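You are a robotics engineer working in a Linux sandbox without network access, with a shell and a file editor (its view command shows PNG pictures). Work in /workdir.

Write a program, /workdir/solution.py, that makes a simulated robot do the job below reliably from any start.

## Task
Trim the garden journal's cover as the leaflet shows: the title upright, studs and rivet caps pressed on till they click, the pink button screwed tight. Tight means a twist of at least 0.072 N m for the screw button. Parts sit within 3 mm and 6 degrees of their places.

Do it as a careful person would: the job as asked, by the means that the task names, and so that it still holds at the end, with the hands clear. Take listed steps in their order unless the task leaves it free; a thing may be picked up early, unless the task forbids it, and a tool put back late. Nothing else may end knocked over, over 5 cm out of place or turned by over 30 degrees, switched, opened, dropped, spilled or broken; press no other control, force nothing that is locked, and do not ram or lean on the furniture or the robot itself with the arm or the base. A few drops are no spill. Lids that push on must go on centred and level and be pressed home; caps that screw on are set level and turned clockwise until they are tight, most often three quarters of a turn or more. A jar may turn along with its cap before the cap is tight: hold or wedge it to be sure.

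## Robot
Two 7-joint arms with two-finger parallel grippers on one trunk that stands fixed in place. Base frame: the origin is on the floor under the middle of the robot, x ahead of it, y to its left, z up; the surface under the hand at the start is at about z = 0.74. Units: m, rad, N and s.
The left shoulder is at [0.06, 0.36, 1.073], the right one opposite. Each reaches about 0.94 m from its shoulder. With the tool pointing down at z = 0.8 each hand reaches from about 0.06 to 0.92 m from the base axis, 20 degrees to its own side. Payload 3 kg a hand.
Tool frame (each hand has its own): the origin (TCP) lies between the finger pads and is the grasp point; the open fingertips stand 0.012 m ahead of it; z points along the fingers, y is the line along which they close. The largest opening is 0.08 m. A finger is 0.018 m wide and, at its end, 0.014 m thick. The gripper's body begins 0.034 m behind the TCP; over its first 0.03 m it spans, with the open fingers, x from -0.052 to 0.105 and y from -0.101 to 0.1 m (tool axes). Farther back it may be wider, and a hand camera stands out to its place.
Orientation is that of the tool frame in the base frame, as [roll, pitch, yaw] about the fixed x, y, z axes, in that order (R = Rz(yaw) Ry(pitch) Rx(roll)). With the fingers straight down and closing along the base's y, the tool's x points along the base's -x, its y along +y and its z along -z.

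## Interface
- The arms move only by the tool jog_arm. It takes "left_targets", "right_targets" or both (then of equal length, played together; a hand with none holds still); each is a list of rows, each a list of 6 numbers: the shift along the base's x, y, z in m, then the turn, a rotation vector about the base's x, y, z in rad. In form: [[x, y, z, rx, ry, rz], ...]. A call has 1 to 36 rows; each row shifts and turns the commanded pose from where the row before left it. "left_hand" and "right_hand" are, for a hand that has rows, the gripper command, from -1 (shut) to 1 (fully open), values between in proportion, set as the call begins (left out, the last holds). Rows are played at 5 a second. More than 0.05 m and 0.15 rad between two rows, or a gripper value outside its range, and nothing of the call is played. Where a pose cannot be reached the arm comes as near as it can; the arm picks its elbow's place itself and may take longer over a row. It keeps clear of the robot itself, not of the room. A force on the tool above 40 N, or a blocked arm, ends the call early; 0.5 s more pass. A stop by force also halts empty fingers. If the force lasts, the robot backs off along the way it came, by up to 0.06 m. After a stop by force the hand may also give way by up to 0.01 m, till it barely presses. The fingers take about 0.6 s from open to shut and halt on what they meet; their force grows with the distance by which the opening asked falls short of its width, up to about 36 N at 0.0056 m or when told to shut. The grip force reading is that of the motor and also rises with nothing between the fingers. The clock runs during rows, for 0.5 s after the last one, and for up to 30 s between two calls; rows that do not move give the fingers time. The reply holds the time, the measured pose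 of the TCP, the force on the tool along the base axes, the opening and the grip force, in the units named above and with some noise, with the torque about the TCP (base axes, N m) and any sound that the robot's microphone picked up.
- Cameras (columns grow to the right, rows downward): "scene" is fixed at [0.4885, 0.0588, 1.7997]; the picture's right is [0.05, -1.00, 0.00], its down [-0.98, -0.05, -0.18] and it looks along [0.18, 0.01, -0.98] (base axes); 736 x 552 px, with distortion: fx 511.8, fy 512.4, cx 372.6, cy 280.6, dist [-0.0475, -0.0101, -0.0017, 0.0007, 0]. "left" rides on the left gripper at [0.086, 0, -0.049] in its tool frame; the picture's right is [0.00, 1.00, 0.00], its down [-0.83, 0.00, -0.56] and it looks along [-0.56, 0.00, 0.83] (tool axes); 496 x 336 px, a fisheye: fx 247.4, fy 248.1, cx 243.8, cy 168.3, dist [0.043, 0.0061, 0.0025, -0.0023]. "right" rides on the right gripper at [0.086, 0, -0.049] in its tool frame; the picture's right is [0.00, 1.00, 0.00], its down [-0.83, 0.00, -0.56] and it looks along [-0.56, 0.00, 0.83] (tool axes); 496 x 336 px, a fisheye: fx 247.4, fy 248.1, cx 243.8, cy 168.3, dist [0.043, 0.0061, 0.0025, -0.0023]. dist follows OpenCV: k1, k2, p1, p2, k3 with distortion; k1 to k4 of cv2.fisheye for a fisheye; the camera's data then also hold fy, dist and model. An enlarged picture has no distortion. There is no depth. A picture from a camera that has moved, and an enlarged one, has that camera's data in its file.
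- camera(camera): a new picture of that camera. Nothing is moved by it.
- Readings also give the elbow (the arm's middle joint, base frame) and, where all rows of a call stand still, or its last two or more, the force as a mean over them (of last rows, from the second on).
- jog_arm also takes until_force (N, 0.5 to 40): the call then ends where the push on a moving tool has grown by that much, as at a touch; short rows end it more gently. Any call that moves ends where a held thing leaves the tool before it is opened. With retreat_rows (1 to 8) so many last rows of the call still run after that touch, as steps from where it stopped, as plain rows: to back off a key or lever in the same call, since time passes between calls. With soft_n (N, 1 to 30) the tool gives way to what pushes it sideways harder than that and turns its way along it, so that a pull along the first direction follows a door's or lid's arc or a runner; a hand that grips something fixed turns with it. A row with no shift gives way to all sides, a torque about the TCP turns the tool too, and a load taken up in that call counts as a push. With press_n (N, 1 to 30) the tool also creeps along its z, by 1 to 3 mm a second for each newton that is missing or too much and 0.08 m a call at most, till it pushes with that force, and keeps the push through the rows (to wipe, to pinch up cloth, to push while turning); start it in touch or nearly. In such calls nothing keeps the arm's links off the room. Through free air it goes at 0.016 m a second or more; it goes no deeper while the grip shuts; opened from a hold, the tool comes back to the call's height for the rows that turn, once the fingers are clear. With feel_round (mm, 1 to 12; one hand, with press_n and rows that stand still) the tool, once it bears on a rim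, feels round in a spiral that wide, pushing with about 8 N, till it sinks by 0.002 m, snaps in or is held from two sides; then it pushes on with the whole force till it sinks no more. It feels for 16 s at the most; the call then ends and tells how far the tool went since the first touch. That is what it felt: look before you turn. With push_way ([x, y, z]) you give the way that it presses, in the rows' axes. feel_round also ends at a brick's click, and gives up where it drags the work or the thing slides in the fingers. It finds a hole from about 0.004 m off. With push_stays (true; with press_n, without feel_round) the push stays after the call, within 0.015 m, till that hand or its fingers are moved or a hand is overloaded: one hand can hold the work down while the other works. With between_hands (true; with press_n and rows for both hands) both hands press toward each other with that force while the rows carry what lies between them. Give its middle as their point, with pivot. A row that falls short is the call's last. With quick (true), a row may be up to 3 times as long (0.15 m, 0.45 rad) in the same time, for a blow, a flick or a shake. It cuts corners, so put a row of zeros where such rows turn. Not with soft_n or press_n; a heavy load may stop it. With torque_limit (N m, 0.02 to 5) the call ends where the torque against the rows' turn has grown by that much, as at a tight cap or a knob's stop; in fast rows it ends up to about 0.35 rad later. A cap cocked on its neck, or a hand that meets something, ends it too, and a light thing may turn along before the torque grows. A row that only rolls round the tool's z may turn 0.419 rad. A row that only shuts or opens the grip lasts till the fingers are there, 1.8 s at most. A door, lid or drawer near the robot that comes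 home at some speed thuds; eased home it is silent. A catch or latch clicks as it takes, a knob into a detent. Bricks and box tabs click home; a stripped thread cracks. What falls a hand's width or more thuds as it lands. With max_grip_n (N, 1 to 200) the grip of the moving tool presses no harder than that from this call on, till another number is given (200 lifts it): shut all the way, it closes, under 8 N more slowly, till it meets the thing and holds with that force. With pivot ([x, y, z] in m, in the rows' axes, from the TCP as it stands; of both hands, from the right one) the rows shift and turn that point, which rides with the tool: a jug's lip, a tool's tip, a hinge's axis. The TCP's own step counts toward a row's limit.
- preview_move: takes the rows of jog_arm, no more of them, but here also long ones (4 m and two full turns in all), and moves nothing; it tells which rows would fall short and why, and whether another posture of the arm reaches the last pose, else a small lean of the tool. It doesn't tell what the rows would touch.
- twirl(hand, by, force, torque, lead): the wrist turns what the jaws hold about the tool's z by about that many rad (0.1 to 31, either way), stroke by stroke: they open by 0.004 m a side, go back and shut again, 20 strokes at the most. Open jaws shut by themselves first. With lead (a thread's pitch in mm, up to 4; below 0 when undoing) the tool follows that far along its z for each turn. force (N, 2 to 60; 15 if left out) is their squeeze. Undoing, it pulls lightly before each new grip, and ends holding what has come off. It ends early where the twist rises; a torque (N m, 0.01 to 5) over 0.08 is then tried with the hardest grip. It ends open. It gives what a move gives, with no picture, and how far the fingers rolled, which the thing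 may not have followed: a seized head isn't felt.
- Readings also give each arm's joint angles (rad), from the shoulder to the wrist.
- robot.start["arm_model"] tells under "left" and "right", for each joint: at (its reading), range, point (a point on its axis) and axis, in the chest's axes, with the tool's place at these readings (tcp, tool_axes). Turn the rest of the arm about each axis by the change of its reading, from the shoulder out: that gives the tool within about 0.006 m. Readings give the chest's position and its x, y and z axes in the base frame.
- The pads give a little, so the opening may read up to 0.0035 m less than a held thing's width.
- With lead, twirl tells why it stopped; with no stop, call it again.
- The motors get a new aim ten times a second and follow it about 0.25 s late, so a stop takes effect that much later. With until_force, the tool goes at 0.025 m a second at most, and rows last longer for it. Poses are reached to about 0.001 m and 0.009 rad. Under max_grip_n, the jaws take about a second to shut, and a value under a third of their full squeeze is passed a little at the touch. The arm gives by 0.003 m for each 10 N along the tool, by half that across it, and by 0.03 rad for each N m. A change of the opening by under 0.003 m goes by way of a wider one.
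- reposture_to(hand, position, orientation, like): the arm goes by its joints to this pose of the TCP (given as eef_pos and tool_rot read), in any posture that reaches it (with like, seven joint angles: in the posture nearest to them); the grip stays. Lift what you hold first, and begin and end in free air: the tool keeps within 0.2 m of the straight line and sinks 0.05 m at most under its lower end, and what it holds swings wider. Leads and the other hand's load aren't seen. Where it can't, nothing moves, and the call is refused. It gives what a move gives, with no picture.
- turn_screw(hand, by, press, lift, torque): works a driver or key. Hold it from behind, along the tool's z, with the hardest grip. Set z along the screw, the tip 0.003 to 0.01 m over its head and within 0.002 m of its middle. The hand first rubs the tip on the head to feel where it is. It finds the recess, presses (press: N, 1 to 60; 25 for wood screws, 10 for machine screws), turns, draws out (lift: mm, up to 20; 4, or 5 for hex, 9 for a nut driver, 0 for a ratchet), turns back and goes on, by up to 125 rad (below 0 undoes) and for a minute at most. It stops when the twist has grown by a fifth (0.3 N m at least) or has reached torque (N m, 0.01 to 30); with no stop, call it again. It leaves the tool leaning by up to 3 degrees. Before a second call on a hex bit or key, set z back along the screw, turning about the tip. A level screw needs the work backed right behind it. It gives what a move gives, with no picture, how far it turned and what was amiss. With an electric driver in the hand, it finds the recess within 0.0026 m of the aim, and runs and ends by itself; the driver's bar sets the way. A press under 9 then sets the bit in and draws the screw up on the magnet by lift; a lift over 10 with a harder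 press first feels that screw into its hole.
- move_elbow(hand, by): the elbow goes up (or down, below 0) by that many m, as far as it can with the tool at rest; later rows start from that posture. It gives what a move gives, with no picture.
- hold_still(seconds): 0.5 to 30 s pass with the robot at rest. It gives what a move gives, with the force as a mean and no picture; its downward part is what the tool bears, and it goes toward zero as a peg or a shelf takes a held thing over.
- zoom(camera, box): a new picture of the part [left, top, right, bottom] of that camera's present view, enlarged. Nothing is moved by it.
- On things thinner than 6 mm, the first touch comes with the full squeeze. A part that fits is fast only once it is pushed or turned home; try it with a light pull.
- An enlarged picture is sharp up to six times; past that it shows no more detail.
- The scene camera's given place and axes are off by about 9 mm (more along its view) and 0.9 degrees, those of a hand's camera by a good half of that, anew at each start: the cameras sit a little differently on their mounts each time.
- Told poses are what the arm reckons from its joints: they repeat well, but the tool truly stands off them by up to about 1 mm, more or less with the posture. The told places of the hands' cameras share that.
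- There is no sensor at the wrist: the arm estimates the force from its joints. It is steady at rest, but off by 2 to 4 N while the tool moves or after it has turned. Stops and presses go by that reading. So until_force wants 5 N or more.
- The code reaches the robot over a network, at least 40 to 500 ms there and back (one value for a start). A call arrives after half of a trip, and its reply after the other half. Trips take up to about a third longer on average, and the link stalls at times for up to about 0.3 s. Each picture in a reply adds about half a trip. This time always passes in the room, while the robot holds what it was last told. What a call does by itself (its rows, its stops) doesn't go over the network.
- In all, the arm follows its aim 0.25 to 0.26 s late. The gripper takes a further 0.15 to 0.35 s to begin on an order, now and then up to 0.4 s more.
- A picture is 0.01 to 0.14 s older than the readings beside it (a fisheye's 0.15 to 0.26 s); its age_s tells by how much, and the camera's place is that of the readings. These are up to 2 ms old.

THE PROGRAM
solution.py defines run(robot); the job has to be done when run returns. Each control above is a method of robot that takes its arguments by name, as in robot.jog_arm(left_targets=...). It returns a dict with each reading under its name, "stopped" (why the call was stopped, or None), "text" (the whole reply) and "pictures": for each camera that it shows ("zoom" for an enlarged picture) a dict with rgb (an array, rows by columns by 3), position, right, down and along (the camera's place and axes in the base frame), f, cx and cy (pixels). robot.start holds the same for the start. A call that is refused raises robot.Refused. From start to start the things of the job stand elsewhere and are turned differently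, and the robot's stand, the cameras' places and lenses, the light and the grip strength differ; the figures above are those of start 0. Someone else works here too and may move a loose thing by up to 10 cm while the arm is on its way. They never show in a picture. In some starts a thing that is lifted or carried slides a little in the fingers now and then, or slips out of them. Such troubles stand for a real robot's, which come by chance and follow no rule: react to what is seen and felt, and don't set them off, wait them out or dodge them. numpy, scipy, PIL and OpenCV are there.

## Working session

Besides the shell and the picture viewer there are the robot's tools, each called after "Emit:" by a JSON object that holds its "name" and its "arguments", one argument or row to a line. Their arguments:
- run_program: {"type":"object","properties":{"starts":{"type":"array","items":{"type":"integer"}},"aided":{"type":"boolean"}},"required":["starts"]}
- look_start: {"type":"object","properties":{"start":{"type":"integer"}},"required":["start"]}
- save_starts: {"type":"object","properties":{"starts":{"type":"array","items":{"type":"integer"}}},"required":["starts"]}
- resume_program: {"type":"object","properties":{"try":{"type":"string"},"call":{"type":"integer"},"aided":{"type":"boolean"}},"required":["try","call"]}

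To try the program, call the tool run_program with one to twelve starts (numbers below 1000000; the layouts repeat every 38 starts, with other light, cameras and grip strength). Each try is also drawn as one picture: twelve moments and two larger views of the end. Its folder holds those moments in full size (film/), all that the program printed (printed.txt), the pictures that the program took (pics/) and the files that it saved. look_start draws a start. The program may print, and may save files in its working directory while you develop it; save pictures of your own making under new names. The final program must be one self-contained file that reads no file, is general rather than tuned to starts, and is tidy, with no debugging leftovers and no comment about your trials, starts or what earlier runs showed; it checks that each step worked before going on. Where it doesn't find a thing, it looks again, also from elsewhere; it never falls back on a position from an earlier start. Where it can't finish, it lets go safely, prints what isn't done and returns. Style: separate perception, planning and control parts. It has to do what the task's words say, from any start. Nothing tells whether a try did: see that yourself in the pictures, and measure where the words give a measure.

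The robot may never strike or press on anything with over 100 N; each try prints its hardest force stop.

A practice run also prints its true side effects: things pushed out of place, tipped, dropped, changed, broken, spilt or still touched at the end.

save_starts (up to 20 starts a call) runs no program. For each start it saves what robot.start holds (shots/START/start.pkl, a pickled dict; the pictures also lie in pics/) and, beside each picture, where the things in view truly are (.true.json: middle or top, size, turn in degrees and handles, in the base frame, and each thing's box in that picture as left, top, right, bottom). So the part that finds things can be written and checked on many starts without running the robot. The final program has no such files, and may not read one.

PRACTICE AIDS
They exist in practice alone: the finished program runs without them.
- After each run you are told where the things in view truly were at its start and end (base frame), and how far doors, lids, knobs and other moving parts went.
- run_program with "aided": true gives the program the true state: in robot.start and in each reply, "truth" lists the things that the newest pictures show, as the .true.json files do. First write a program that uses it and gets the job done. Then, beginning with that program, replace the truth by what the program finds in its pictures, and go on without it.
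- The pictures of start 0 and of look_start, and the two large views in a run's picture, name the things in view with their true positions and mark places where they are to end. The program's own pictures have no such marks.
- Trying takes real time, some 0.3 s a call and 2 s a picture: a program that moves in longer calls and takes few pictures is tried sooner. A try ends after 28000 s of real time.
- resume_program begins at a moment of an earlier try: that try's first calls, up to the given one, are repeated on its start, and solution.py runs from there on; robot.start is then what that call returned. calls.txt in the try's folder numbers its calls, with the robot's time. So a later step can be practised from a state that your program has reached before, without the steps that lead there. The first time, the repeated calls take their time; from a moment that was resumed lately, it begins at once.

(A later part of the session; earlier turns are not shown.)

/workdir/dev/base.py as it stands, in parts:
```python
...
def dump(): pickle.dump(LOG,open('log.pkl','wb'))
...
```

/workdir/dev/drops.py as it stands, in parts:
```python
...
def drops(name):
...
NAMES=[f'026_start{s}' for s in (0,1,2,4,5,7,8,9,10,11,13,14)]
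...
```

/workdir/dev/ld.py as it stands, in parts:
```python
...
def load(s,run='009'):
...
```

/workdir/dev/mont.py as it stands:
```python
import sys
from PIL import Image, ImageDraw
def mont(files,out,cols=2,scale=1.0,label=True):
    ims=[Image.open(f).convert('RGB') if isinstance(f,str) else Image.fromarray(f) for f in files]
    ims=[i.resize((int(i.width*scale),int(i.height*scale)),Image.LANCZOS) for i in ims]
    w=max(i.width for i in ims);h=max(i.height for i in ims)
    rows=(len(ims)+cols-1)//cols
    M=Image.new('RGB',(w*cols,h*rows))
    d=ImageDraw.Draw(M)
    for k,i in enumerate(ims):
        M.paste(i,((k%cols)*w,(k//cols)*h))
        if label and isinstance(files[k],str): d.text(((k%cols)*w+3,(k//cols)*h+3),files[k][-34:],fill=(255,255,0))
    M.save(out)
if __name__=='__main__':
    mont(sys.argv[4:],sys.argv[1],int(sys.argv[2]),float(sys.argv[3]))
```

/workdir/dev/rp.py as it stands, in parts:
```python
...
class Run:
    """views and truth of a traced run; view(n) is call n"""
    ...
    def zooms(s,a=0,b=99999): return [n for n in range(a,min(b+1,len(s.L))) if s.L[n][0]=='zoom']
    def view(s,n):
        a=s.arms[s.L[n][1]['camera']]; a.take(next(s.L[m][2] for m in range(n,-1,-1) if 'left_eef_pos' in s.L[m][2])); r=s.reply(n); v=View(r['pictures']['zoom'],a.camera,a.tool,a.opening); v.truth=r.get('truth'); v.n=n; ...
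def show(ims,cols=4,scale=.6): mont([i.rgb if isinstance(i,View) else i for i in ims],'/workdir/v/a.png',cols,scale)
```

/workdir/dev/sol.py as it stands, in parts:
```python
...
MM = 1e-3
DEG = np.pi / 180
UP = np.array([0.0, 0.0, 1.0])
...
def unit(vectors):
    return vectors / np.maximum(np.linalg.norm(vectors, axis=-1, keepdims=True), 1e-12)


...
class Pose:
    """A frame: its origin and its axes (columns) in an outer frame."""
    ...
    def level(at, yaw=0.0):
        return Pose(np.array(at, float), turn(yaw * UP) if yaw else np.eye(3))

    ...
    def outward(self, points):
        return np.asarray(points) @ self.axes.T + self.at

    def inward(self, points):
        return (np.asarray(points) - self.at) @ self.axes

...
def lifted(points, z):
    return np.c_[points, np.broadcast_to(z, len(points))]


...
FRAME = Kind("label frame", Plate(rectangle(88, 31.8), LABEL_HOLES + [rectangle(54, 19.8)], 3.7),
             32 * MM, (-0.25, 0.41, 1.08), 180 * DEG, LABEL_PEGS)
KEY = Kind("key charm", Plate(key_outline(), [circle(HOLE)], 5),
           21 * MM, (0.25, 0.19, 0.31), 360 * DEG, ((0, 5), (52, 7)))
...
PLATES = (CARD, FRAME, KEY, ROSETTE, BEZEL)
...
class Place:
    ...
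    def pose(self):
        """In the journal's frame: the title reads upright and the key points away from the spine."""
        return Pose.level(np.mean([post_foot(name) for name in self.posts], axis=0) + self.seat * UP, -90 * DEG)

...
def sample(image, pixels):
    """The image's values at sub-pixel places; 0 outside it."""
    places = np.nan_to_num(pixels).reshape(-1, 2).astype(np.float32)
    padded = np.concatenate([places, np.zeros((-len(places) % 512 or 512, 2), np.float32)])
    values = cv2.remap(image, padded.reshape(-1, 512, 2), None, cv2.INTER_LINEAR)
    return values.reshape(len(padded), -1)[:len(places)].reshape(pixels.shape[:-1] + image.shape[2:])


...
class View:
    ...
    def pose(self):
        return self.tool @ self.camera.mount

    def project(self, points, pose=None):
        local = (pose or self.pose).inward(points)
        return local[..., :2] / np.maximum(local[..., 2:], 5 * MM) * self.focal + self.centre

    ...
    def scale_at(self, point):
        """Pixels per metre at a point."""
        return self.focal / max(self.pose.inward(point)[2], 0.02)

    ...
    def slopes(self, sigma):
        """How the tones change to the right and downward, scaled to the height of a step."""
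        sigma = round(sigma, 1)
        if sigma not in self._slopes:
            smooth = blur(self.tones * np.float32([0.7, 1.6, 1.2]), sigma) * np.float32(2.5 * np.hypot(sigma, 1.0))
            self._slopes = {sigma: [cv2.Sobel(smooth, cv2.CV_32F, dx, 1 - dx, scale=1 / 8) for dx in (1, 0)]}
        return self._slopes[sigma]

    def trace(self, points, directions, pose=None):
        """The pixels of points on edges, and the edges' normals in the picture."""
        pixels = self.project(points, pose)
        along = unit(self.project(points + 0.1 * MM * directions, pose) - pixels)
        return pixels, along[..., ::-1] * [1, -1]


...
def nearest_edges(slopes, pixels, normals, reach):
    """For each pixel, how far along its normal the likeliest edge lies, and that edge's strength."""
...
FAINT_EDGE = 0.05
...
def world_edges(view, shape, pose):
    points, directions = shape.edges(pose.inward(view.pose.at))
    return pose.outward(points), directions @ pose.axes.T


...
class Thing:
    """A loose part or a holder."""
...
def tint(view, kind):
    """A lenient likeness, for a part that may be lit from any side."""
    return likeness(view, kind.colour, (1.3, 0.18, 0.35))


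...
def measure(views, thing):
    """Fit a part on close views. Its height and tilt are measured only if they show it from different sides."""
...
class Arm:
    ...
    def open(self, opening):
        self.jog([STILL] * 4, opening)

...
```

```bash
cd /workdir; grep things runs/027_start79/trace.txt | tr '<' '\n'; cut -c1-190 runs/027_start82/trace.txt | sed -n '7,75p'
```

```text
 34    66 things 
board P[781.9 310.2 740.6] y3.4 t0.0 s0.68> 
rest P[765.2 245.8 740.6] y3.5 t0.0 s0.51> 
card P[853.8 314.4 757.6] y93.4 t0.0 s0.79> 
frame P[789.1 309.4 757.6] y93.0 t0.0 s0.54> 
rosette P[715.8 340.9 757.6] y-26.8 t0.0 s0.48> 
bezel P[720.8 259.1 757.6] y-0.0 t0.0 s0.78> 
cap P[ 685.2 -105.2  740.6] y-0.0 t0.0 s0.59> 
cap P[ 812.8 -115.7  740.6] y0.0 t0.0 s0.61> 
cap P[866.  -66.4 740.6] y0.0 t0.0 s0.61> 
stud P[537.7  55.4 740.6] y0.0 t0.0 s0.57> 
stud P[772.1 -99.2 740.6] y0.0 t0.0 s0.57> 
stud P[507.7 -99.2 740.6] y0.1 t0.0 s0.59> 
stud P[ 850.1 -299.6  740.6] y-0.0 t0.0 s0.64> 
button P[883.2  43.6 740.6] y-0.1 t0.0 s0.72>
 34    66 things <board P[791.6 422.9 740.9] y8.2 t0.0 s0.66> <rest P[690.2  -6.7 740.9] y118.6 t0.0 s0.58> <card P[863.1 433.4 757.9] y98.0 t0.0 s0.76> <frame P[798.5 424.7 757.9] y97.9 t0.
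 34    66 > use [left]
 35   102 > examine [<stud P[813.1 390.1 740.9] y-0.0 t0.0 s0.26> 0.04003]
 40   110   measure   -> None  
 42   116   measure   -> None  
 42   116 SETBACK the part is not where it was seen
 44   121   feel_to [left 0.8387 0.005]  -> 0 @[809.6 392.9 838.7] F[0.5, -0.3, -0.2] 
 45   121 > use [left]
 45   121 > examine [<card P[863.1 433.4 757.9] y98.0 t0.0 s0.76> -1.432]
 50   131   measure   -> <card P[864.  434.  757.4] y-81.6 t0.9 s0.94>  ERR [-0.   1.   0.8] yaw 0.4 tilt 1/0
 50   131 > pick [<grip c9.0 P[860.7 451.6 766.4] y98.4 t172.7 o42>]
 50   131 > use [left]
 54   141   feel_to [left 0.7634 0.005]  -> 0.001174 @[860.4 452.2 764.6] F[0.6, 0.7, 3.1] 
 56   145   feel_to [left 0.778 0.004]  -> 0.0009 @[860.1 451.9 777.1] F[-1.0, 0.6, 0.1] 
 56   145 > set_down []
 58   151       ! stopped in row 5 (left hand): the held thing left the tool; the commanded pose is now the measured one
 58   151 SETBACK stopped in row 5 (left hand): the held thing left the tool; the commanded pose is now the measured one
 60   155   feel_to [left 0.8384 0.005]  -> 0.0005091 @[496.7 137.6 838.9] F[0.0, 0.0, -1.2] 
 61   155 > search [title card]
 63   159 > use [left]
 63   159 > examine [<card P[457.6 110.  740.4] y97.2 t0.0 s0.85> -1.446]
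 68   170   measure   -> <card P[457.5 109.9 743.2] y-82.8 t179.3 s0.92>  ERR [-0.5  0.9  0.8] yaw 0.2 tilt 179/180
 68   170 > pick [<grip c30.1 P[455.7 124.3 753.6] y97.3 t175.3 o42>]
 68   170 > use [left]
 71   183   feel_to [left 0.7506 0.005]  -> 0.002681 @[456.6 123.8 753.3] F[-1.6, 0.5, 5.9] 
 73   187   feel_to [left 0.767 0.004]  -> 0.0025 @[456.5 123.8 764.5] F[1.2, 0.8, -0.9] 
 73   187 > set_down []
 76   195   feel_to [left 0.7966 0.005]  -> 0.0003547 @[460.9  56.1 797. ] F[2.4, -0.7, -0.5] 
 78   198 > use [left]
 78   198 > examine [<card P[460.1  60.1 740.4] y-80.0 t0.0 s1.00> -1.397]
 83   207   measure   -> <card P[455.7  77.1 742.4] y-78.5 t179.9 s0.96>  ERR [ 0.7  0.1 -0. ] yaw 0.5 tilt 180/180
 83   207 > use [right]
 84   216 > examine [<card P[455.7  77.1 742.4] y-78.5 t179.9 s0.96> 1.771]
 89   225   measure   -> <card P[455.7  77.1 742.8] y-78.6 t179.8 s0.99>  ERR [0.7 0.1 0.4] yaw 0.4 tilt 180/180
 89   225 > pick [<grip c28.1 P[456.4  73.6 753.1] y101.4 t175.2 o42>]
 89   225 > use [left]
 93   245       ! stopped in row 11 (left hand): the force on the tool changed by as much as was asked; the commanded pose now lies on the row's lin
 94   247       ! stopped in row 5 (left hand): the force on the tool changed by as much as was asked; the commanded pose now lies on the row's line
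 94   247   feel_to [left 0.7501 0.005]  -> 0.002994 @[457.2  73.6 753.1] F[-0.3, -0.3, 0.1] 
 96   250   feel_to [left 0.7672 0.004]  -> 0.0004 @[457.5  73.1 766.8] F[0.6, -0.1, -0.2] 
 96   250 > set_down []
 99   258   feel_to [left 0.7809 0.005]  -> 0.0004282 @[462.5  48.3 780.5] F[0.5, -1.7, -0.8] 
101   262 > use [left]
101   262 > examine [<card P[460.4  60.4 740.4] y-81.4 t0.0 s1.00> -1.42]
106   270   measure   -> <card P[456.   77.  743.1] y-77.9 t179.4 s0.98>  ERR [-0.   1.   0.7] yaw 0.1 tilt 179/180
106   270 > pick [<grip c30.1 P[453.   91.1 753.5] y102.2 t175.3 o42>]
106   270 > use [left]
111   287       ! stopped in row 11 (left hand): the force on the tool changed by as much as was asked; the commanded pose now lies on the row's lin
112   288       ! stopped in row 4 (left hand): the force on the tool changed by as much as was asked; the commanded pose now lies on the row's line
112   288   feel_to [left 0.7505 0.005]  -> 0.002593 @[454.   90.8 753.1] F[-0.1, -1.1, 0.6] 
114   292   feel_to [left 0.7672 0.004]  -> 0.0006 @[454.5  90.8 766.6] F[-1.1, 0.9, -2.0] 
114   292 > set_down []
117   300   feel_to [left 0.7966 0.005]  -> 0.0005513 @[459.3  55.6 797.2] F[-0.1, -1.2, 1.0] 
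119   304 > use [left]
119   304 > examine [<card P[460.   60.  740.4] y-100.5 t0.0 s1.00> -1.754]
124   312   measure   -> <card P[465.1  86.8 741.8] y-100.5 t179.2 s0.94>  ERR [ 0.1 -0.2 -0.6] yaw -0.5 tilt 179/180
124   312 > use [right]
125   320 > examine [<card P[465.1  86.8 741.8] y-100.5 t179.2 s0.94> 1.392]
130   329   measure   -> <card P[465.   86.5 743.2] y-100.5 t179.7 s0.99>  ERR [-0.  -0.5  0.8] yaw -0.5 tilt 180/180
130   329 > pick [<grip c31.3 P[462.3  72.3 753.6] y-100.5 t175.2 o34>]
130   329 > use [right]
133   342   feel_to [right 0.7506 0.005]  -> 0.002734 @[462.1  72.8 753.3] F[-1.3, -2.4, 5.4] 
135   346   feel_to [right 0.7673 0.004]  -> 0.0027 @[462.2  72.9 764.6] F[1.4, 0.8, -1.5] 
135   346 > set_down []
138   354   feel_to [right 0.7971 0.005]  -> 0.0001393 @[459.   64.6 797.2] F[0.3, 2.2, -0.8] 
140   358 > use [left]
142   365 > examine [<card P[459.8  60.  740.9] y-79.5 t0.0 s1.00> -1.387]
147   374   measure   -> <card P[464.6  33.1 743.2] y-79.8 t179.6 s0.99>  ERR [-0.4  0.1  0.8] yaw 0.2 tilt 180/180
147   374 > pick [<grip c30.1 P[462.1  47.4 753.6] y100.3 t175.2 o42>]
```

```bash
cd /workdir; cut -c1-190 runs/027_start3/trace.txt | sed -n '17,90p'; cat dev/rp.py
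```

```text
 49   140 > use [left]
 50   148 > examine [<button P[884.   44.1 740.5] y-0.1 t0.0 s0.77> -0.3659]
 55   161   measure   -> <button P[882.9  44.  741.1] y0.1 t5.4 s0.94>  ERR [-0.4  0.1  1. ] yaw -0.0 tilt 5/0
 55   161 > push_into_reach [<button P[883.6  44.1 741. ] y0.0 t0.0 s0.94>]
 55   161 > use [left]
 55   161 > examine [<frame P[789.8 309.5 757.5] y93.8 t0.0 s0.48> 1.637]
 60   185   measure   -> <frame P[790.4 310.7 756.8] y93.8 t0.0 s0.87>  ERR [ 0.4 -0.3 -0.3] yaw -0.2 tilt 0/0
 60   185 > pick [<grip c0.8 P[787.6 353.  766.1] y-86.2 t118.0 o42>]
 60   185 > use [left]
 64   195   feel_to [left 0.7661 0.005]  -> 0.0002878 @[788.2 353.7 766.4] F[3.5, 1.8, -0.6] 
 66   200   feel_to [left 0.7805 0.004]  -> 0.0004 @[787.8 353.  780.1] F[-2.2, 0.7, -2.4] 
 70   225   feel_to [left 0.8133 0.005]  -> 0.001064 @[829.5  68.7 812.2] F[2.5, 0.1, -0.9] 
 73   230   push_to   -> <button P[887.9  18.8 740.9] y0.0 t0.0 s0.56>  ERR [-0.1 -0.2  0.9] yaw -0.0 tilt 0/0
 76   238   feel_to [left 0.81 0.005]  -> 9.318e-05 @[866.3  77.1 809.9] F[-1.9, -0.9, -1.9] 
 79   243   push_to   -> <button P[872.5  -4.7 740.9] y-0.0 t0.0 s0.69>  ERR [-0.5  0.3  0.9] yaw -0.0 tilt 0/0
 82   250   feel_to [left 0.8138 0.005]  -> 7.042e-05 @[844.4  43.3 813.9] F[-0.8, 0.2, 0.6] 
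 85   255   push_to   -> <button P[862.6 -26.  740.9] y-0.1 t0.0 s0.58>  ERR [-0.4  1.   0.9] yaw 0.0 tilt 0/0
 85   255 > set_down []
 88   266   feel_to [left 0.7638 0.005]  -> 0.000155 @[467.9 117.9 764. ] F[-1.7, 0.8, 0.5] 
 90   271 > use [right]
 92   279 > examine [<button P[862.6 -26.  740.9] y-0.1 t0.0 s0.58> 0.8717]
 97   288   measure   -> <button P[862.8 -26.5 739.9] y0.1 t2.8 s0.99>  ERR [-0.5  0.3 -0.1] yaw 0.0 tilt 3/0
 97   288 > pick [<grip c6.1 P[859.6 -30.2 757.5] y-130.0 t150.0 o38>]
 97   288 > use [right]
101   301   feel_to [right 0.7575 0.005]  -> 0.0003308 @[859.8 -29.4 757.8] F[-0.3, 0.3, -1.3] 
103   304   feel_to [right 0.7717 0.004]  -> 0.0002 @[860.  -29.6 771.5] F[0.6, -0.5, -0.4] 
103   304 > set_down []
106   313   feel_to [right 0.7584 0.005]  -> 0.0002769 @[458.9  -3.4 758.7] F[0.8, -0.3, 1.2] 
110   328 > use [left]
111   333 > examine [<card P[854.5 314.  757.5] y93.6 t0.0 s0.73> 1.633]
116   342   measure   -> <card P[855.  314.9 757.3] y-86.3 t0.3 s0.93>  ERR [-0.  -0.1  0.7] yaw -0.3 tilt 0/0
116   342 > pick [<grip c4.6 P[854.4 314.8 766.7] y93.7 t173.7 o42>]
116   342 > use [left]
121   355   feel_to [left 0.7637 0.005]  -> 0.000623 @[854.3 315.1 764.3] F[-0.3, 0.4, 3.5] 
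123   359   feel_to [left 0.7782 0.004]  -> 0.0006 @[854.7 314.7 777.6] F[1.7, -0.6, -0.4] 
123   359 > line_up [title card (label, spine side and label, open side) <grip c1.9 P[788.7  96.6 799. ] y90.2 t174.0 o38>]
125   362   journal P[729.7  96.4 782.6] y-0.1 t0.0 3
129   366   measure_in_hand   -> P[ 0.1 -0.2  6.3] y-179.9 t170.0  ERR [ 0.5  0.  -0.1] yaw -0.1 tilt 4/4
129   366 SETBACK the part cannot be fitted as it lies in the fingers
131   370   feel_to [left 0.8386 0.005]  -> 0.0006752 @[788.9  96.1 839.3] F[0.0, -1.0, -0.2] 
132   370 > set_down []
135   380   feel_to [left 0.7533 0.005]  -> 0.0003248 @[ 599.9 -158.7  753. ] F[1.1, 0.6, 0.6] 
137   384 > use [left]
137   384 > examine [<card P[ 600.  -159.2  740.6] y-80.5 t0.0 s1.00> -1.405]
142   392   measure   -> <card P[ 599.7 -158.8  740.1] y-80.5 t0.6 s0.92>  ERR [-0.4  0.2  0.5] yaw -0.5 tilt 1/0
142   392 > pick [<grip c5.0 P[ 599.6 -158.8  752.6] y99.5 t179.4 o42>]
142   392 > use [left]
145   401       ! stopped in row 10 (left hand): the force on the tool changed by as much as was asked; the commanded pose now lies on the row's lin
146   403   feel_to [left 0.7496 0.005]  -> 0.002993 @[ 599.  -158.8  752.6] F[-0.8, 2.5, 5.9] 
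147   404       ! stopped in row 1 (left hand): the force on the tool passed its limit at 40 N (the readings are from after the stop); the commanded
149   408 SETBACK the part did not come up with the fingers
151   410   feel_to [left 0.8386 0.005]  -> 0.0001248 @[ 599.2 -159.2  838.5] F[-0.1, -0.3, -0.4] 
152   410 > search [title card]
152   410 > use [right]
155   421 > use [left]
156   431 > examine [<card P[ 599.5 -160.   740.5] y98.9 t0.0 s0.84> -1.416]
161   441   measure   -> <card P[ 599.1 -159.2  740.5] y-81.4 t0.6 s0.87>  ERR [0.1 0.8 0.9] yaw -0.4 tilt 1/0
161   441 > pick [<grip c6.9 P[ 601.7 -176.9  752.8] y98.6 t179.4 o42>]
161   441 > use [left]
164   451       ! stopped in row 10 (left hand): the force on the tool changed by as much as was asked; the commanded pose now lies on the row's lin
165   452       ! stopped in row 4 (left hand): the force on the tool changed by as much as was asked; the commanded pose now lies on the row's line
165   452   feel_to [left 0.7498 0.005]  -> 0.00288 @[ 601.7 -176.4  752.7] F[0.4, 0.0, 2.1] 
167   456   feel_to [left 0.7668 0.004]  -> 0.0002 @[ 601.4 -176.7  766.6] F[-2.2, -2.2, -0.3] 
167   456 > line_up [title card (label, spine side and label, open side) <grip c0.7 P[789.1  78.6 795.4] y90.0 t179.8 o38>]
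169   460   journal P[729.8  96.4 782.6] y-0.1 t0.0 4
171   461   measure_in_hand   -> P[17.7  0.1 11.8] y-179.6 t179.5  ERR [0.4 0.3 0.1] yaw 0.4 tilt 0/0
172   465   feel_to [left 0.7955]  -> 0.0002119 @[788.9  78.9 795.7] F[-1.6, 0.1, 1.5] 
178   473   measure   -> <card P[789.   96.3 782.8] y-90.6 t0.0 s0.95>  ERR [-0.   0.3  1.2] yaw 0.4 tilt 0/0
178   473 > use [left]
178   473 > examine [<frame P[460.4 159.8 740.9] y-80.2 t0.0 s1.00> -1.4]
183   482   measure   -> <frame P[460.8 160.  739.8] y99.3 t0.9 s0.69>  ERR [-0.2  0.  -0.4] yaw 0.3 tilt 1/0
183   482 > pick [<grip c3.1 P[460.7 160.  752.5] y99.3 t179.1 o46>]
183   482 > use [left]
188   497       ! stopped in row 8 (left hand): the force on the tool changed by as much as was asked; the commanded pose now lies on the row's line
from ld import *
import glob,os
K.update({k.name:k for k in HOLDERS})
class Run:
    """views and truth of a traced run; view(n) is call n"""
    def __init__(s,name):
        s.dir=glob.glob(f'/workdir/runs/{name}')[0]; s.L=pickle.load(open(s.dir+'/log.pkl','rb')); s.start=s.L[0][2]; s.n=0; s.Refused=KeyError
        s.job=Job(s); f=s.dir+'/cal.pkl'
        if not os.path.exists(f):
            s.job.survey(); pickle.dump(([(a.camera.mount.at,a.camera.mount.axes,a.camera.table_tones,s.job.journals[a].at,s.job.journals[a].axes) for a in s.job.arms],s.job.scene.fixtures[:67]),open(f,'wb'))
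        c,leaf=pickle.load(open(f,'rb'))
        for a,x in zip(s.job.arms,c): a.camera.mount=Pose(*x[:2]); a.camera.table_tones=x[2]; s.job.journals[a]=Pose(*x[3:5])
        s.scene=Scene(s.job.journals[s.job.arms[0]],leaf); s.arms={a.side:a for a in s.job.arms}
    def reply(s,n):
        r=dict(s.L[n][2]); r['pictures']={c:{**p,'rgb':cv2.imdecode(p['rgb'],1)} for c,p in r['pictures'].items()}; return r
    def __getattr__(s,name):
        def call(**k):
            s.n+=1; assert s.L[s.n][0]==name,(s.n,name); return s.reply(s.n)
        return call
    def zooms(s,a=0,b=99999): return [n for n in range(a,min(b+1,len(s.L))) if s.L[n][0]=='zoom']
    def view(s,n):
        a=s.arms[s.L[n][1]['camera']]; a.take(next(s.L[m][2] for m in range(n,-1,-1) if 'left_eef_pos' in s.L[m][2])); r=s.reply(n); v=View(r['pictures']['zoom'],a.camera,a.tool,a.opening); v.truth=r.get('truth'); v.n=n; return v
def show(ims,cols=4,scale=.6): mont([i.rgb if isinstance(i,View) else i for i in ims],'/workdir/v/a.png',cols,scale)
```

```bash
cd /workdir; python3 dev/cl.py 027_start3 144 149 | cut -c1-330; python3 dev/cl.py 027_start79 66 70 | cut -c1-330;  python3 dev/cl.py 027_start3 65 68 | cut -c1-330; cat dev/cl.py; cat dev/ld.py
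```

```text
144 jog 7 [  0.   0. -68.] {} @ [ 599.7 -158.9  769.9] [179.5   0.2  99.2] F [1.1, 1.2, 0.2] o 41.9 
145 jog 11 [  0.   0. -20.] {'until_force': 7.0} @ [ 598.9 -158.7  752.8] [179.6   0.2  99.2] F [-1.9, -0.1, 1.2] o 41.9 stopped in row 10 (left hand): the force on the tool changed by as muc
146 jog 6 [ 0.  0. -3.] {'until_force': 7.0} @ [ 599.  -158.8  752.6] [179.8   0.2  99.1] F [-0.8, 2.5, 5.9] o 42.1 
147 jog 4 [0. 0. 0.] {'left_hand': -1.0} @ [ 599.5 -159.9  752.9] [-179.8    0.2   98.9] F [0.3, 1.1, 0.8] o 30.2 stopped in row 1 (left hand): the force on the tool passed its limit a
148 jog 4 [0. 0. 0.] {'left_hand': 0.05} @ [ 599.4 -159.8  752.7] [-179.9    0.2   99. ] F [0.3, 0.2, 0.3] o 42.4 
149 jog 9 [ 0.  0. 86.] {} @ [ 599.3 -159.2  838.6] [-179.9    0.2   99. ] F [0.3, -0.1, 0.4] o 42.4 

66 jog 10 [  0.   0. -18.] {'until_force': 7.0} @ [788.3 352.3 765.4] [179.5 -62.3 -86. ] F [0.1, 1.3, 0.3] o 42.0 
67 jog 4 [0. 0. 0.] {'left_hand': -1.0} @ [788.2 352.3 765.5] [179.5 -62.3 -86. ] F [-0.4, 1.3, 0.2] o 31.6 
68 jog 6 [ 0.  0. 14.] {'until_force': 7.0} @ [788.  352.2 779.7] [179.5 -62.3 -86. ] F [-0.1, 0.1, -1.1] o 31.6 
69 jog 36 [  37. -249.  101.] {} @ [792.1 317.1 844.3] [-141.3  -40.4 -135.7] F [-1.3, -1.5, 1.7] o 0.0 stopped in row 9 (left hand): the held thing left the tool; the comman
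70 jog 3 [0. 0. 0.] {} @ [792.6 317.6 843.5] [-141.3  -40.4 -135.5] F [-0.7, -1.0, 1.8] o 0.0 

65 jog 4 [0. 0. 0.] {'left_hand': -1.0} @ [788.  353.5 766.5] [179.5 -62.3 -85.5] F [3.8, 1.2, -0.1] o 31.2 
66 jog 6 [ 0.  0. 14.] {'until_force': 7.0} @ [787.8 353.  780.1] [179.5 -62.2 -85.5] F [-2.2, 0.7, -2.4] o 31.5 
67 jog 36 [  37. -248.  102.] {} @ [824.3 105.2 882.5] [169.8 -12.5  35.3] F [-5.9, -3.7, 6.6] o 31.2 
68 jog 7 [  5. -37.   6.] {} @ [829.6  68.  887.9] [-172.   -17.4   -2.6] F [-5.3, -2.6, 6.1] o 31.2 

"""calls of a traced run: python3 dev/cl.py 021_start7 376 386"""
import pickle,sys,numpy as np
np.set_printoptions(precision=1,suppress=True,linewidth=200)
L=pickle.load(open(f'/workdir/runs/{sys.argv[1]}/log.pkl','rb'))
for a,b in zip(sys.argv[2::2],sys.argv[3::2]):
  for n in range(int(a),int(b)+1):
    name,k,r=L[n]; s=k.get('hand') or k.get('camera') or next(x for x in('left','right') if x+'_targets' in k)
    rows=np.array(k.get(s+'_targets',np.zeros((0,6))))
    if s+'_eef_pos' not in r or name=='zoom': print(n,name); continue
    print(n,name[:3],len(rows),rows[:,:3].sum(0)*1e3,{a:(round(b,2) if isinstance(b,float) else b) for a,b in k.items() if 'targets' not in a and a!='push_way'},'@',np.array(r[s+'_eef_pos'])*1e3,np.degrees(r[s+'_tool_rot']),'F',r[s+'_ft_force'],'o',round(r[s+'_opening']*1e3,1),'|'.join(l[:70] for l in r['text'].split('\n') if l.startswith(('heard','stopped'))))
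  print()
import sys,pickle,time
sys.path.insert(0,'/workdir/dev')
from sol import *
import sol
from mont import mont
np.set_printoptions(precision=2,suppress=True,linewidth=190)
STARTS=(1,3,6,11,13,15,17,18)
def load(s,run='009'):
    st=pickle.load(open(f'/workdir/shots/{s}/start.pkl','rb')); L=pickle.load(open(f'/workdir/runs/{run}_start{s}/log.pkl','rb'))
    cams={k:Camera(st['pictures'][k],Pose(np.array(st[k+'_eef_pos']),Rotation.from_euler('xyz',st[k+'_tool_rot']).as_matrix())) for k in('left','right')}
    V=[]
    for l in L:
        v=View(l['pic'],cams[l['side']],Pose(l['pos'],l['R']),l['open']); v.l=l; v.side=l['side']; v.tag=l['tag']; V.append(v)
    for k in cams: cams[k].table_tones=np.median(np.concatenate([v.tones[v.clear>0] for v in V if v.tag=='S' and v.side==k]),axis=0)
    T={(t['name'],*t['centre']):t for l in L for t in l['truth']}
    return cams,V,list(T.values())
K={k.name:k for k in (CARD,FRAME,KEY,ROSETTE,BEZEL,CAP,STUD,BUTTON)}
def tpose(t):
    p=Pose.level([*t['centre'][:2],t['foot_top_z'][0]],t['yaw']*DEG)
    return p@Pose.level([-25.4*MM,0,0]) if 'key' in t['name'] else p
def draw(v,items,im=None,col=(0,255,0)):
    im=v.rgb.copy() if im is None else im
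    for shape,pose in items:
        for u in v.project(world_edges(v,shape,pose)[0]): cv2.circle(im,tuple((np.clip(u,-999,999)*16).astype(int).tolist()),10,col,-1,16,4)
    return im
```

```bash
cd /workdir/dev; cat u5.py; cat u8.py; cat u9.py; cat drops.py; python3 - <<'E'
import pickle,numpy as np
st=pickle.load(open('/workdir/shots/1/start.pkl','rb'))
m=st['arm_model']['left']
for k,v in m.items(): print(k,np.round(v,3).tolist())
E
```

```text
import pickle,sys,glob,numpy as np
np.set_printoptions(precision=2,suppress=True,linewidth=200)
for d in sorted(glob.glob(f'/workdir/runs/{sys.argv[1]}')):
    L=pickle.load(open(d+'/log.pkl','rb')); out=[]
    for s in ('left','right'):
        rg=np.array(L[0][2]['arm_model'][s]['range']); J=np.array([r[s+'_joint angles'] for _,_,r in L if s+'_joint angles' in r]); E=np.array([r[s+'_elbow'] for _,_,r in L if s+'_elbow' in r])
        out+=[np.minimum(J-rg[:,0],rg[:,1]-J).min(0),round(E[:,2].min(),2)]
    print(d[-3:],*out)
print(rg.T, np.array(L[0][2]['arm_model']['right']['axis']))
L=pickle.load(open('/workdir/runs/025_start79/log.pkl','rb'))
for n in (0,34,50,98,120,164,272,279,280,283,293,535,540,545,548,552,596): r=L[n][2]; print(n,np.array(r.get('right_joint angles',0)),np.array(r.get('right_elbow',0)),np.array(r.get('right_eef_pos',0)))
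"""measure all drops, store scenes for planning tests"""
from drops import *
out=[]
for n in NAMES[int(sys.argv[1])::2]:
    R=Run(n); T={(t['name'],*np.round(t['centre'],2)):t for v in R.zooms(0,34) for t in (R.L[v][2].get('truth') or []) if t['name'] in K}
    things=[Thing(K[t['name']],tpose(t)@Pose.level([0,0,0],np.pi/2*('board' in t['name']))) for t in T.values()]
    for d in drops(n):
        k=d['kind']; knobs=k.is_knob
        if d['centre'][2]>.82 or (knobs and n.endswith('t8')): continue
        views=[R.view(w) for w in d['close'][:2]]; sight=unit(d['centre']-views[0].pose.at)
        g=Thing(k,Pose.level(d['centre']+sight*(.004 if knobs or d['tilt']<5 else .012),d['yaw']*DEG)@Pose.level(-k.centre))
        t=time.time(); f=measure(views,g); t=time.time()-t
        if f is None: print(n[9:],k.name,d['tilt'],'NONE'); continue
        e=np.linalg.norm(f.centre-d['centre'])*1e3; tt=d['tilt'] if knobs else min(d['tilt'],180-d['tilt'])
        if e>2.5 or abs(tt-f.pose.tilt/DEG)>7 or f.score<.58: print(n[9:],k.name,d['tilt'],'err %.1f tilt %.0f sup %.2f %.1fs'%(e,f.pose.tilt/DEG,f.score,t),flush=True)
        out.append((n,k.name,(f.pose.at,f.pose.axes),(R.scene.journal.at,R.scene.journal.axes),R.scene.fixtures,[(t.kind.name,t.pose.at,t.pose.axes) for t in things],[a.reach.shoulder for a in R.job.arms]))
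pickle.dump(out,open(f'/tmp/drops{sys.argv[1]}.pkl','wb'))
from rp import *
def cases():
  for n,k,p,j,fix,things,sh in pickle.load(open('/tmp/drops0.pkl','rb'))+pickle.load(open('/tmp/drops1.pkl','rb')):
    k=K[k]; sc=Scene(Pose(*j),list(fix)); part=Thing(k,Pose(*p)); part=replace(part,pose=grip_frame(part))
    i=next(i for i,s in enumerate(STAGES) if s[0].kind is k)
    for a,b,c in things:
        t=Thing(K[a],Pose(b,c)); sc.note_pegs(t)
        if t.kind in HOLDERS or any(t.kind is s[0].kind for s in STAGES[i+1:]): sc.note(t)
    sc.note(part)
    yield n,sc,part,STAGES[i],[Reach(s) for s in sh]
if __name__=='__main__':
  for m,(n,sc,part,places,reaches) in enumerate(cases()):
    if m%2!=int(sys.argv[1]): continue
    t=time.time(); g=best_grip(reaches,part,sc,places); t=time.time()-t
    if g is None: print(n[9:],part.kind.name,part.middle*1e3,round(part.pose.tilt/DEG),"NO GRIP",(lambda r:r and (r[0].at*1e3,r[1]*1e3))(drag(min(reaches,key=lambda r:flat_distance(r.shoulder,part.middle)),part,sc)))
    elif g.cost>60: print(n[9:],part.kind.name,round(part.pose.tilt/DEG),'cost %.1f hold %.1f'%(g.cost,g.hold*1e3),g.tool.inward(part.middle)*1e3,np.round(Rotation.from_matrix(DOWN@part.pose.axes.T@g.tool.axes).as_euler('ZYX')/DEG),'%.0fs'%t)
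"""the drop dataset of run 026"""
from rp import *
import re
def drops(name):
    out=[]
    for l in open(f'/workdir/runs/{name}/trace.txt'):
        w=l.split()
        if len(w)<3: continue
        if w[2]=='DROP': out.append(dict(kind=K[' '.join(w[3:5])],wide=[],close=[],run=name,at=np.array(re.findall(r'-?[\d.]+',l.split('[')[1]),float)/1e3))
        elif w[2]=='WIDE': out[-1]['wide'].append(int(w[0]))
        elif w[2]=='CLOSE': out[-1]['close'].append(int(w[0]))
        elif w[2]=='LANDED':
            x=np.array(re.findall(r'-?[\d.]+',l.split('[')[1]),float); out[-1].update(centre=x[:3]/1e3,yaw=x[3],tilt=x[4])
    return [d for d in out if 'centre' in d]
NAMES=[f'026_start{s}' for s in (0,1,2,4,5,7,8,9,10,11,13,14)]
if __name__=='__main__':
    ims={True:[],False:[]}
    for n in NAMES:
        R=Run(n)
        for d in drops(n):
            im=R.view(d['close'][0]).rgb.copy(); cv2.putText(im,f"{n[9:]} t{d['tilt']:.0f} z{d['centre'][2]*1e3-740:.0f}",(5,50),0,1.8,(255,255,0),4)
            ims[d['kind'].is_knob].append(im)
    mont(ims[False],'/workdir/v/a.png',10,.33); mont(ims[True],'/workdir/v/b.png',12,.22)
at [0.01, -0.092, 0.001, 2.298, -0.0, 0.936, 0.011]
range [[-2.862, 2.862], [-1.728, 1.728], [-2.862, 2.862], [0.105, 3.037], [-2.862, 2.862], [-0.576, 3.124], [-3.648, 2.077]]
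point [[0.06, 0.36, 0.0], [0.06, 0.36, 0.0], [0.031, 0.36, 0.315], [0.113, 0.359, 0.322], [0.471, 0.355, 0.161], [0.471, 0.355, 0.161], [0.559, 0.354, 0.054]]
axis [[0.0, 0.0, -1.0], [0.01, 1.0, 0.0], [0.092, -0.001, -0.996], [0.011, 1.0, 0.0], [-0.805, 0.009, 0.593], [0.011, 1.0, 0.0], [0.0, -0.0, 1.0]]Traceback (most recent call last):
  File "<stdin>", line 4, in <module>
    return _wrapfunc(a, 'round', decimals=decimals, out=out)
    return _wrapit(obj, method, *args, **kwds)
    result = getattr(arr, method)(*args, **kwds)
numpy._core._exceptions._UFuncOutputCastingError: Cannot cast ufunc 'multiply' output from dtype('float64') to dtype('bool') with casting rule 'same_kind'
```

```bash
cd /workdir/dev; python3 - <<'E'
from drops import *
import collections
c=collections.defaultdict(list)
for n in NAMES:
    for d in drops(n): c[d['kind'].name].append(int(d['tilt']))
for k,v in c.items(): print(k,sorted(v))
R=Run('027_start79')
z=R.zooms(101,105)+R.zooms(167,171)+R.zooms(70,71)+R.zooms(78,81)[:1]
print(z); show([R.view(n) for n in z],4,.6)
E
```

```text
title card [0, 0, 0, 0, 0, 16, 16, 16, 30, 34, 38, 43]
label frame [0, 0, 0, 0, 0, 15, 16, 18, 18, 22, 31, 48]
key charm [0, 0, 0, 0, 0, 0, 0, 0, 0, 15, 18, 180]
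lace rosette [0, 0, 0, 0, 0, 0, 19, 62, 68, 70, 180, 180]
copper bezel [0, 0, 0, 0, 0, 0, 0, 0, 0, 0, 1, 17]
rivet cap [0, 0, 0, 0, 0, 0, 0, 0, 0, 0, 0, 0, 0, 0, 0, 0, 0, 0, 86, 86, 144, 180]
corner stud [0, 0, 0, 0, 0, 0, 0, 0, 0, 0, 0, 0, 0, 0, 0, 0, 0, 0, 0, 40, 164, 164, 164]
screw button [0, 0, 0, 0, 0, 0, 0, 0, 0, 165, 165]
[102, 103, 105, 168, 169, 171, 79]
```

View /workdir/v/a.png

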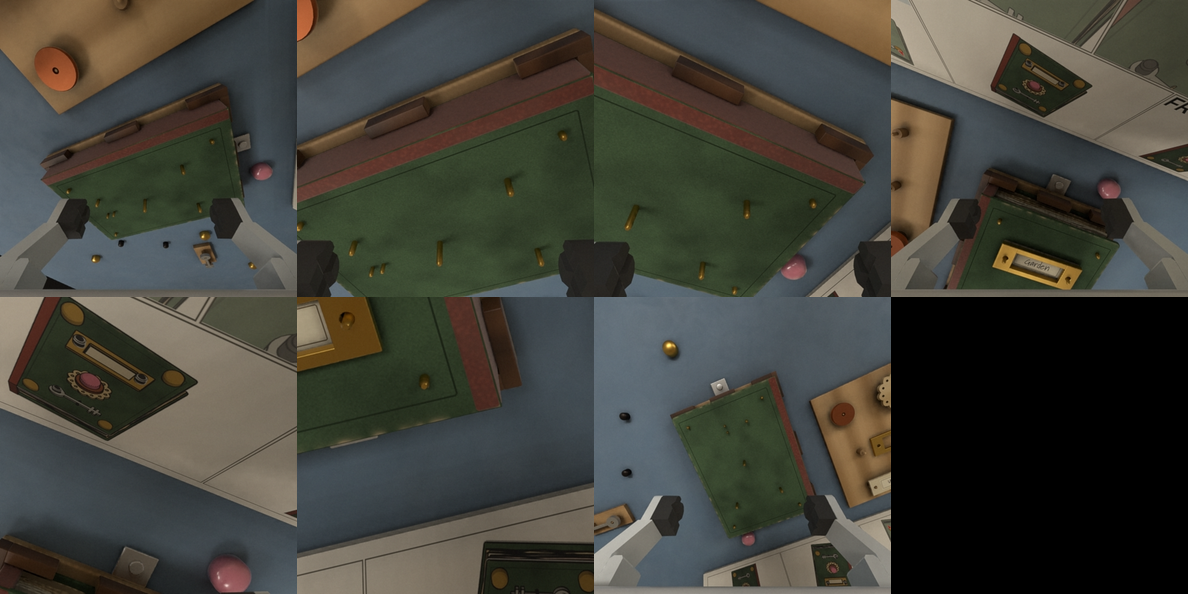

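```bash
cd /workdir/dev; cat > v1.py <<'E'
"""features of true and false plate fits"""
from drops import *
def feats(views,f):
    k=f.kind; s=k.shape; pose=f.pose; o=[]
    A=np.zeros((2,2));B=np.zeros((2,2)); tin=[];per=[]; con=[]
    for v in views:
        sc=v.scale_at(pose.at); p,d=world_edges(v,s,pose); px,nn=v.trace(p,d)
        g,st=nearest_edges(v.slopes(max(.8,.1*MM*sc)),px,nn,max(2,.4*MM*sc)); cl=sample(v.clear,px)>.99
        on=cl&(st>FAINT_EDGE)&(np.abs(g)<max(1,.25*MM*sc)); l=(d@pose.axes)[:,:2]
        A+=l[on].T@l[on]; B+=l[cl].T@l[cl]; per.append(on.sum()/max(cl.sum(),8))
        z=s.height if pose.inward(v.pose.at)[2]>0 else 0
        i,ou=(v.project(pose.outward(lifted(s.rim,z)+b*MM*np.cross(UP,s.directions))) for b in(1.5,-4)); t=tint(v,k)
        ok=sample(v.clear,i)>.99
        tin.extend(sample(t,i)[ok])
    import scipy.linalg as sl
    return np.array([f.score,min(per),sl.eigh(A,B+np.eye(2)*.5)[0][0],np.median(tin),np.percentile(tin,25)])
out=[]
rng=np.random.default_rng(1)
for n in NAMES[int(sys.argv[1])::2]:
    R=Run(n)
    for d in drops(n):
        k=d['kind']
        if d['centre'][2]>.82: continue
        views=[R.view(w) for w in d['close'][:2]]; sight=unit(d['centre']-views[0].pose.at)
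        if not k.is_knob:
            g=Thing(k,Pose.level(d['centre']+sight*(.004 if d['tilt']<5 else .012),d['yaw']*DEG)@Pose.level(-k.centre))
            f=measure(views,g)
            if f: out.append(('T',k.name,feats(views,f),d['tilt']))
        elif rng.random()<.7:
            k=PLATES[rng.choice([0,1,1,2,2,4])]
            f=measure(views,Thing(k,Pose.level(d['centre']+[0,0,.01]+rng.normal(0,.005,3))@Pose.level(-k.centre)))
            if f: out.append(('F',k.name,feats(views,f),f.pose.tilt/DEG))
if sys.argv[1]=='0':
    R=Run('027_start79')
    for k,vs,at in ((FRAME,(103,105),(.7679,.1684,.7845)),(KEY,(169,171),(.9043,.1307,.7668))):
        views=[R.view(w) for w in vs]; f=measure(views,Thing(k,Pose.level(at)))
        if f: out.append(('F',k.name,feats(views,f),f.pose.tilt/DEG))
pickle.dump(out,open(f'/tmp/feat{sys.argv[1]}.pkl','wb'))
E
export OMP_NUM_THREADS=1; (python3 v1.py 0 & python3 v1.py 1; wait); python3 - <<'E'
import pickle,numpy as np
np.set_printoptions(precision=2,suppress=True)
o=sum((pickle.load(open(f'/tmp/feat{i}.pkl','rb')) for i in (0,1)),[])
for k in sorted({x[1] for x in o}):
    T=np.array([x[2] for x in o if x[:2]==('T',k)]); print(k,len(T),'min',T.min(0),'med',np.median(T,0))
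for x in o:
    if x[0]=='F': print(*x)
E
```

```text
copper bezel 11 min [0.74 0.72 0.69 0.87 0.64] med [0.92 0.88 0.88 0.91 0.81]
key charm 12 min [0.58 0.55 0.51 0.84 0.72] med [0.66 0.63 0.64 0.93 0.86]
label frame 12 min [0.72 0.62 0.68 0.9  0.4 ] med [0.82 0.76 0.75 0.94 0.83]
lace rosette 12 min [0.82 0.79 0.72 0.95 0.91] med [0.95 0.95 0.94 0.99 0.97]
title card 12 min [0.7  0.53 0.29 0.97 0.96] med [0.89 0.8  0.78 1.   1.  ]
F key charm [0.5  0.21 0.46 0.71 0.64] 71.93255645581459
F key charm [0.55 0.   0.52 0.4  0.38] 53.009253098761036
F label frame [0.77 0.64 0.76 0.38 0.33] 69.98001928336762
F key charm [0.55 0.12 0.55 0.93 0.43] 61.26695322725653
F key charm [0.59 0.24 0.58 0.31 0.24] 88.925408610926
```

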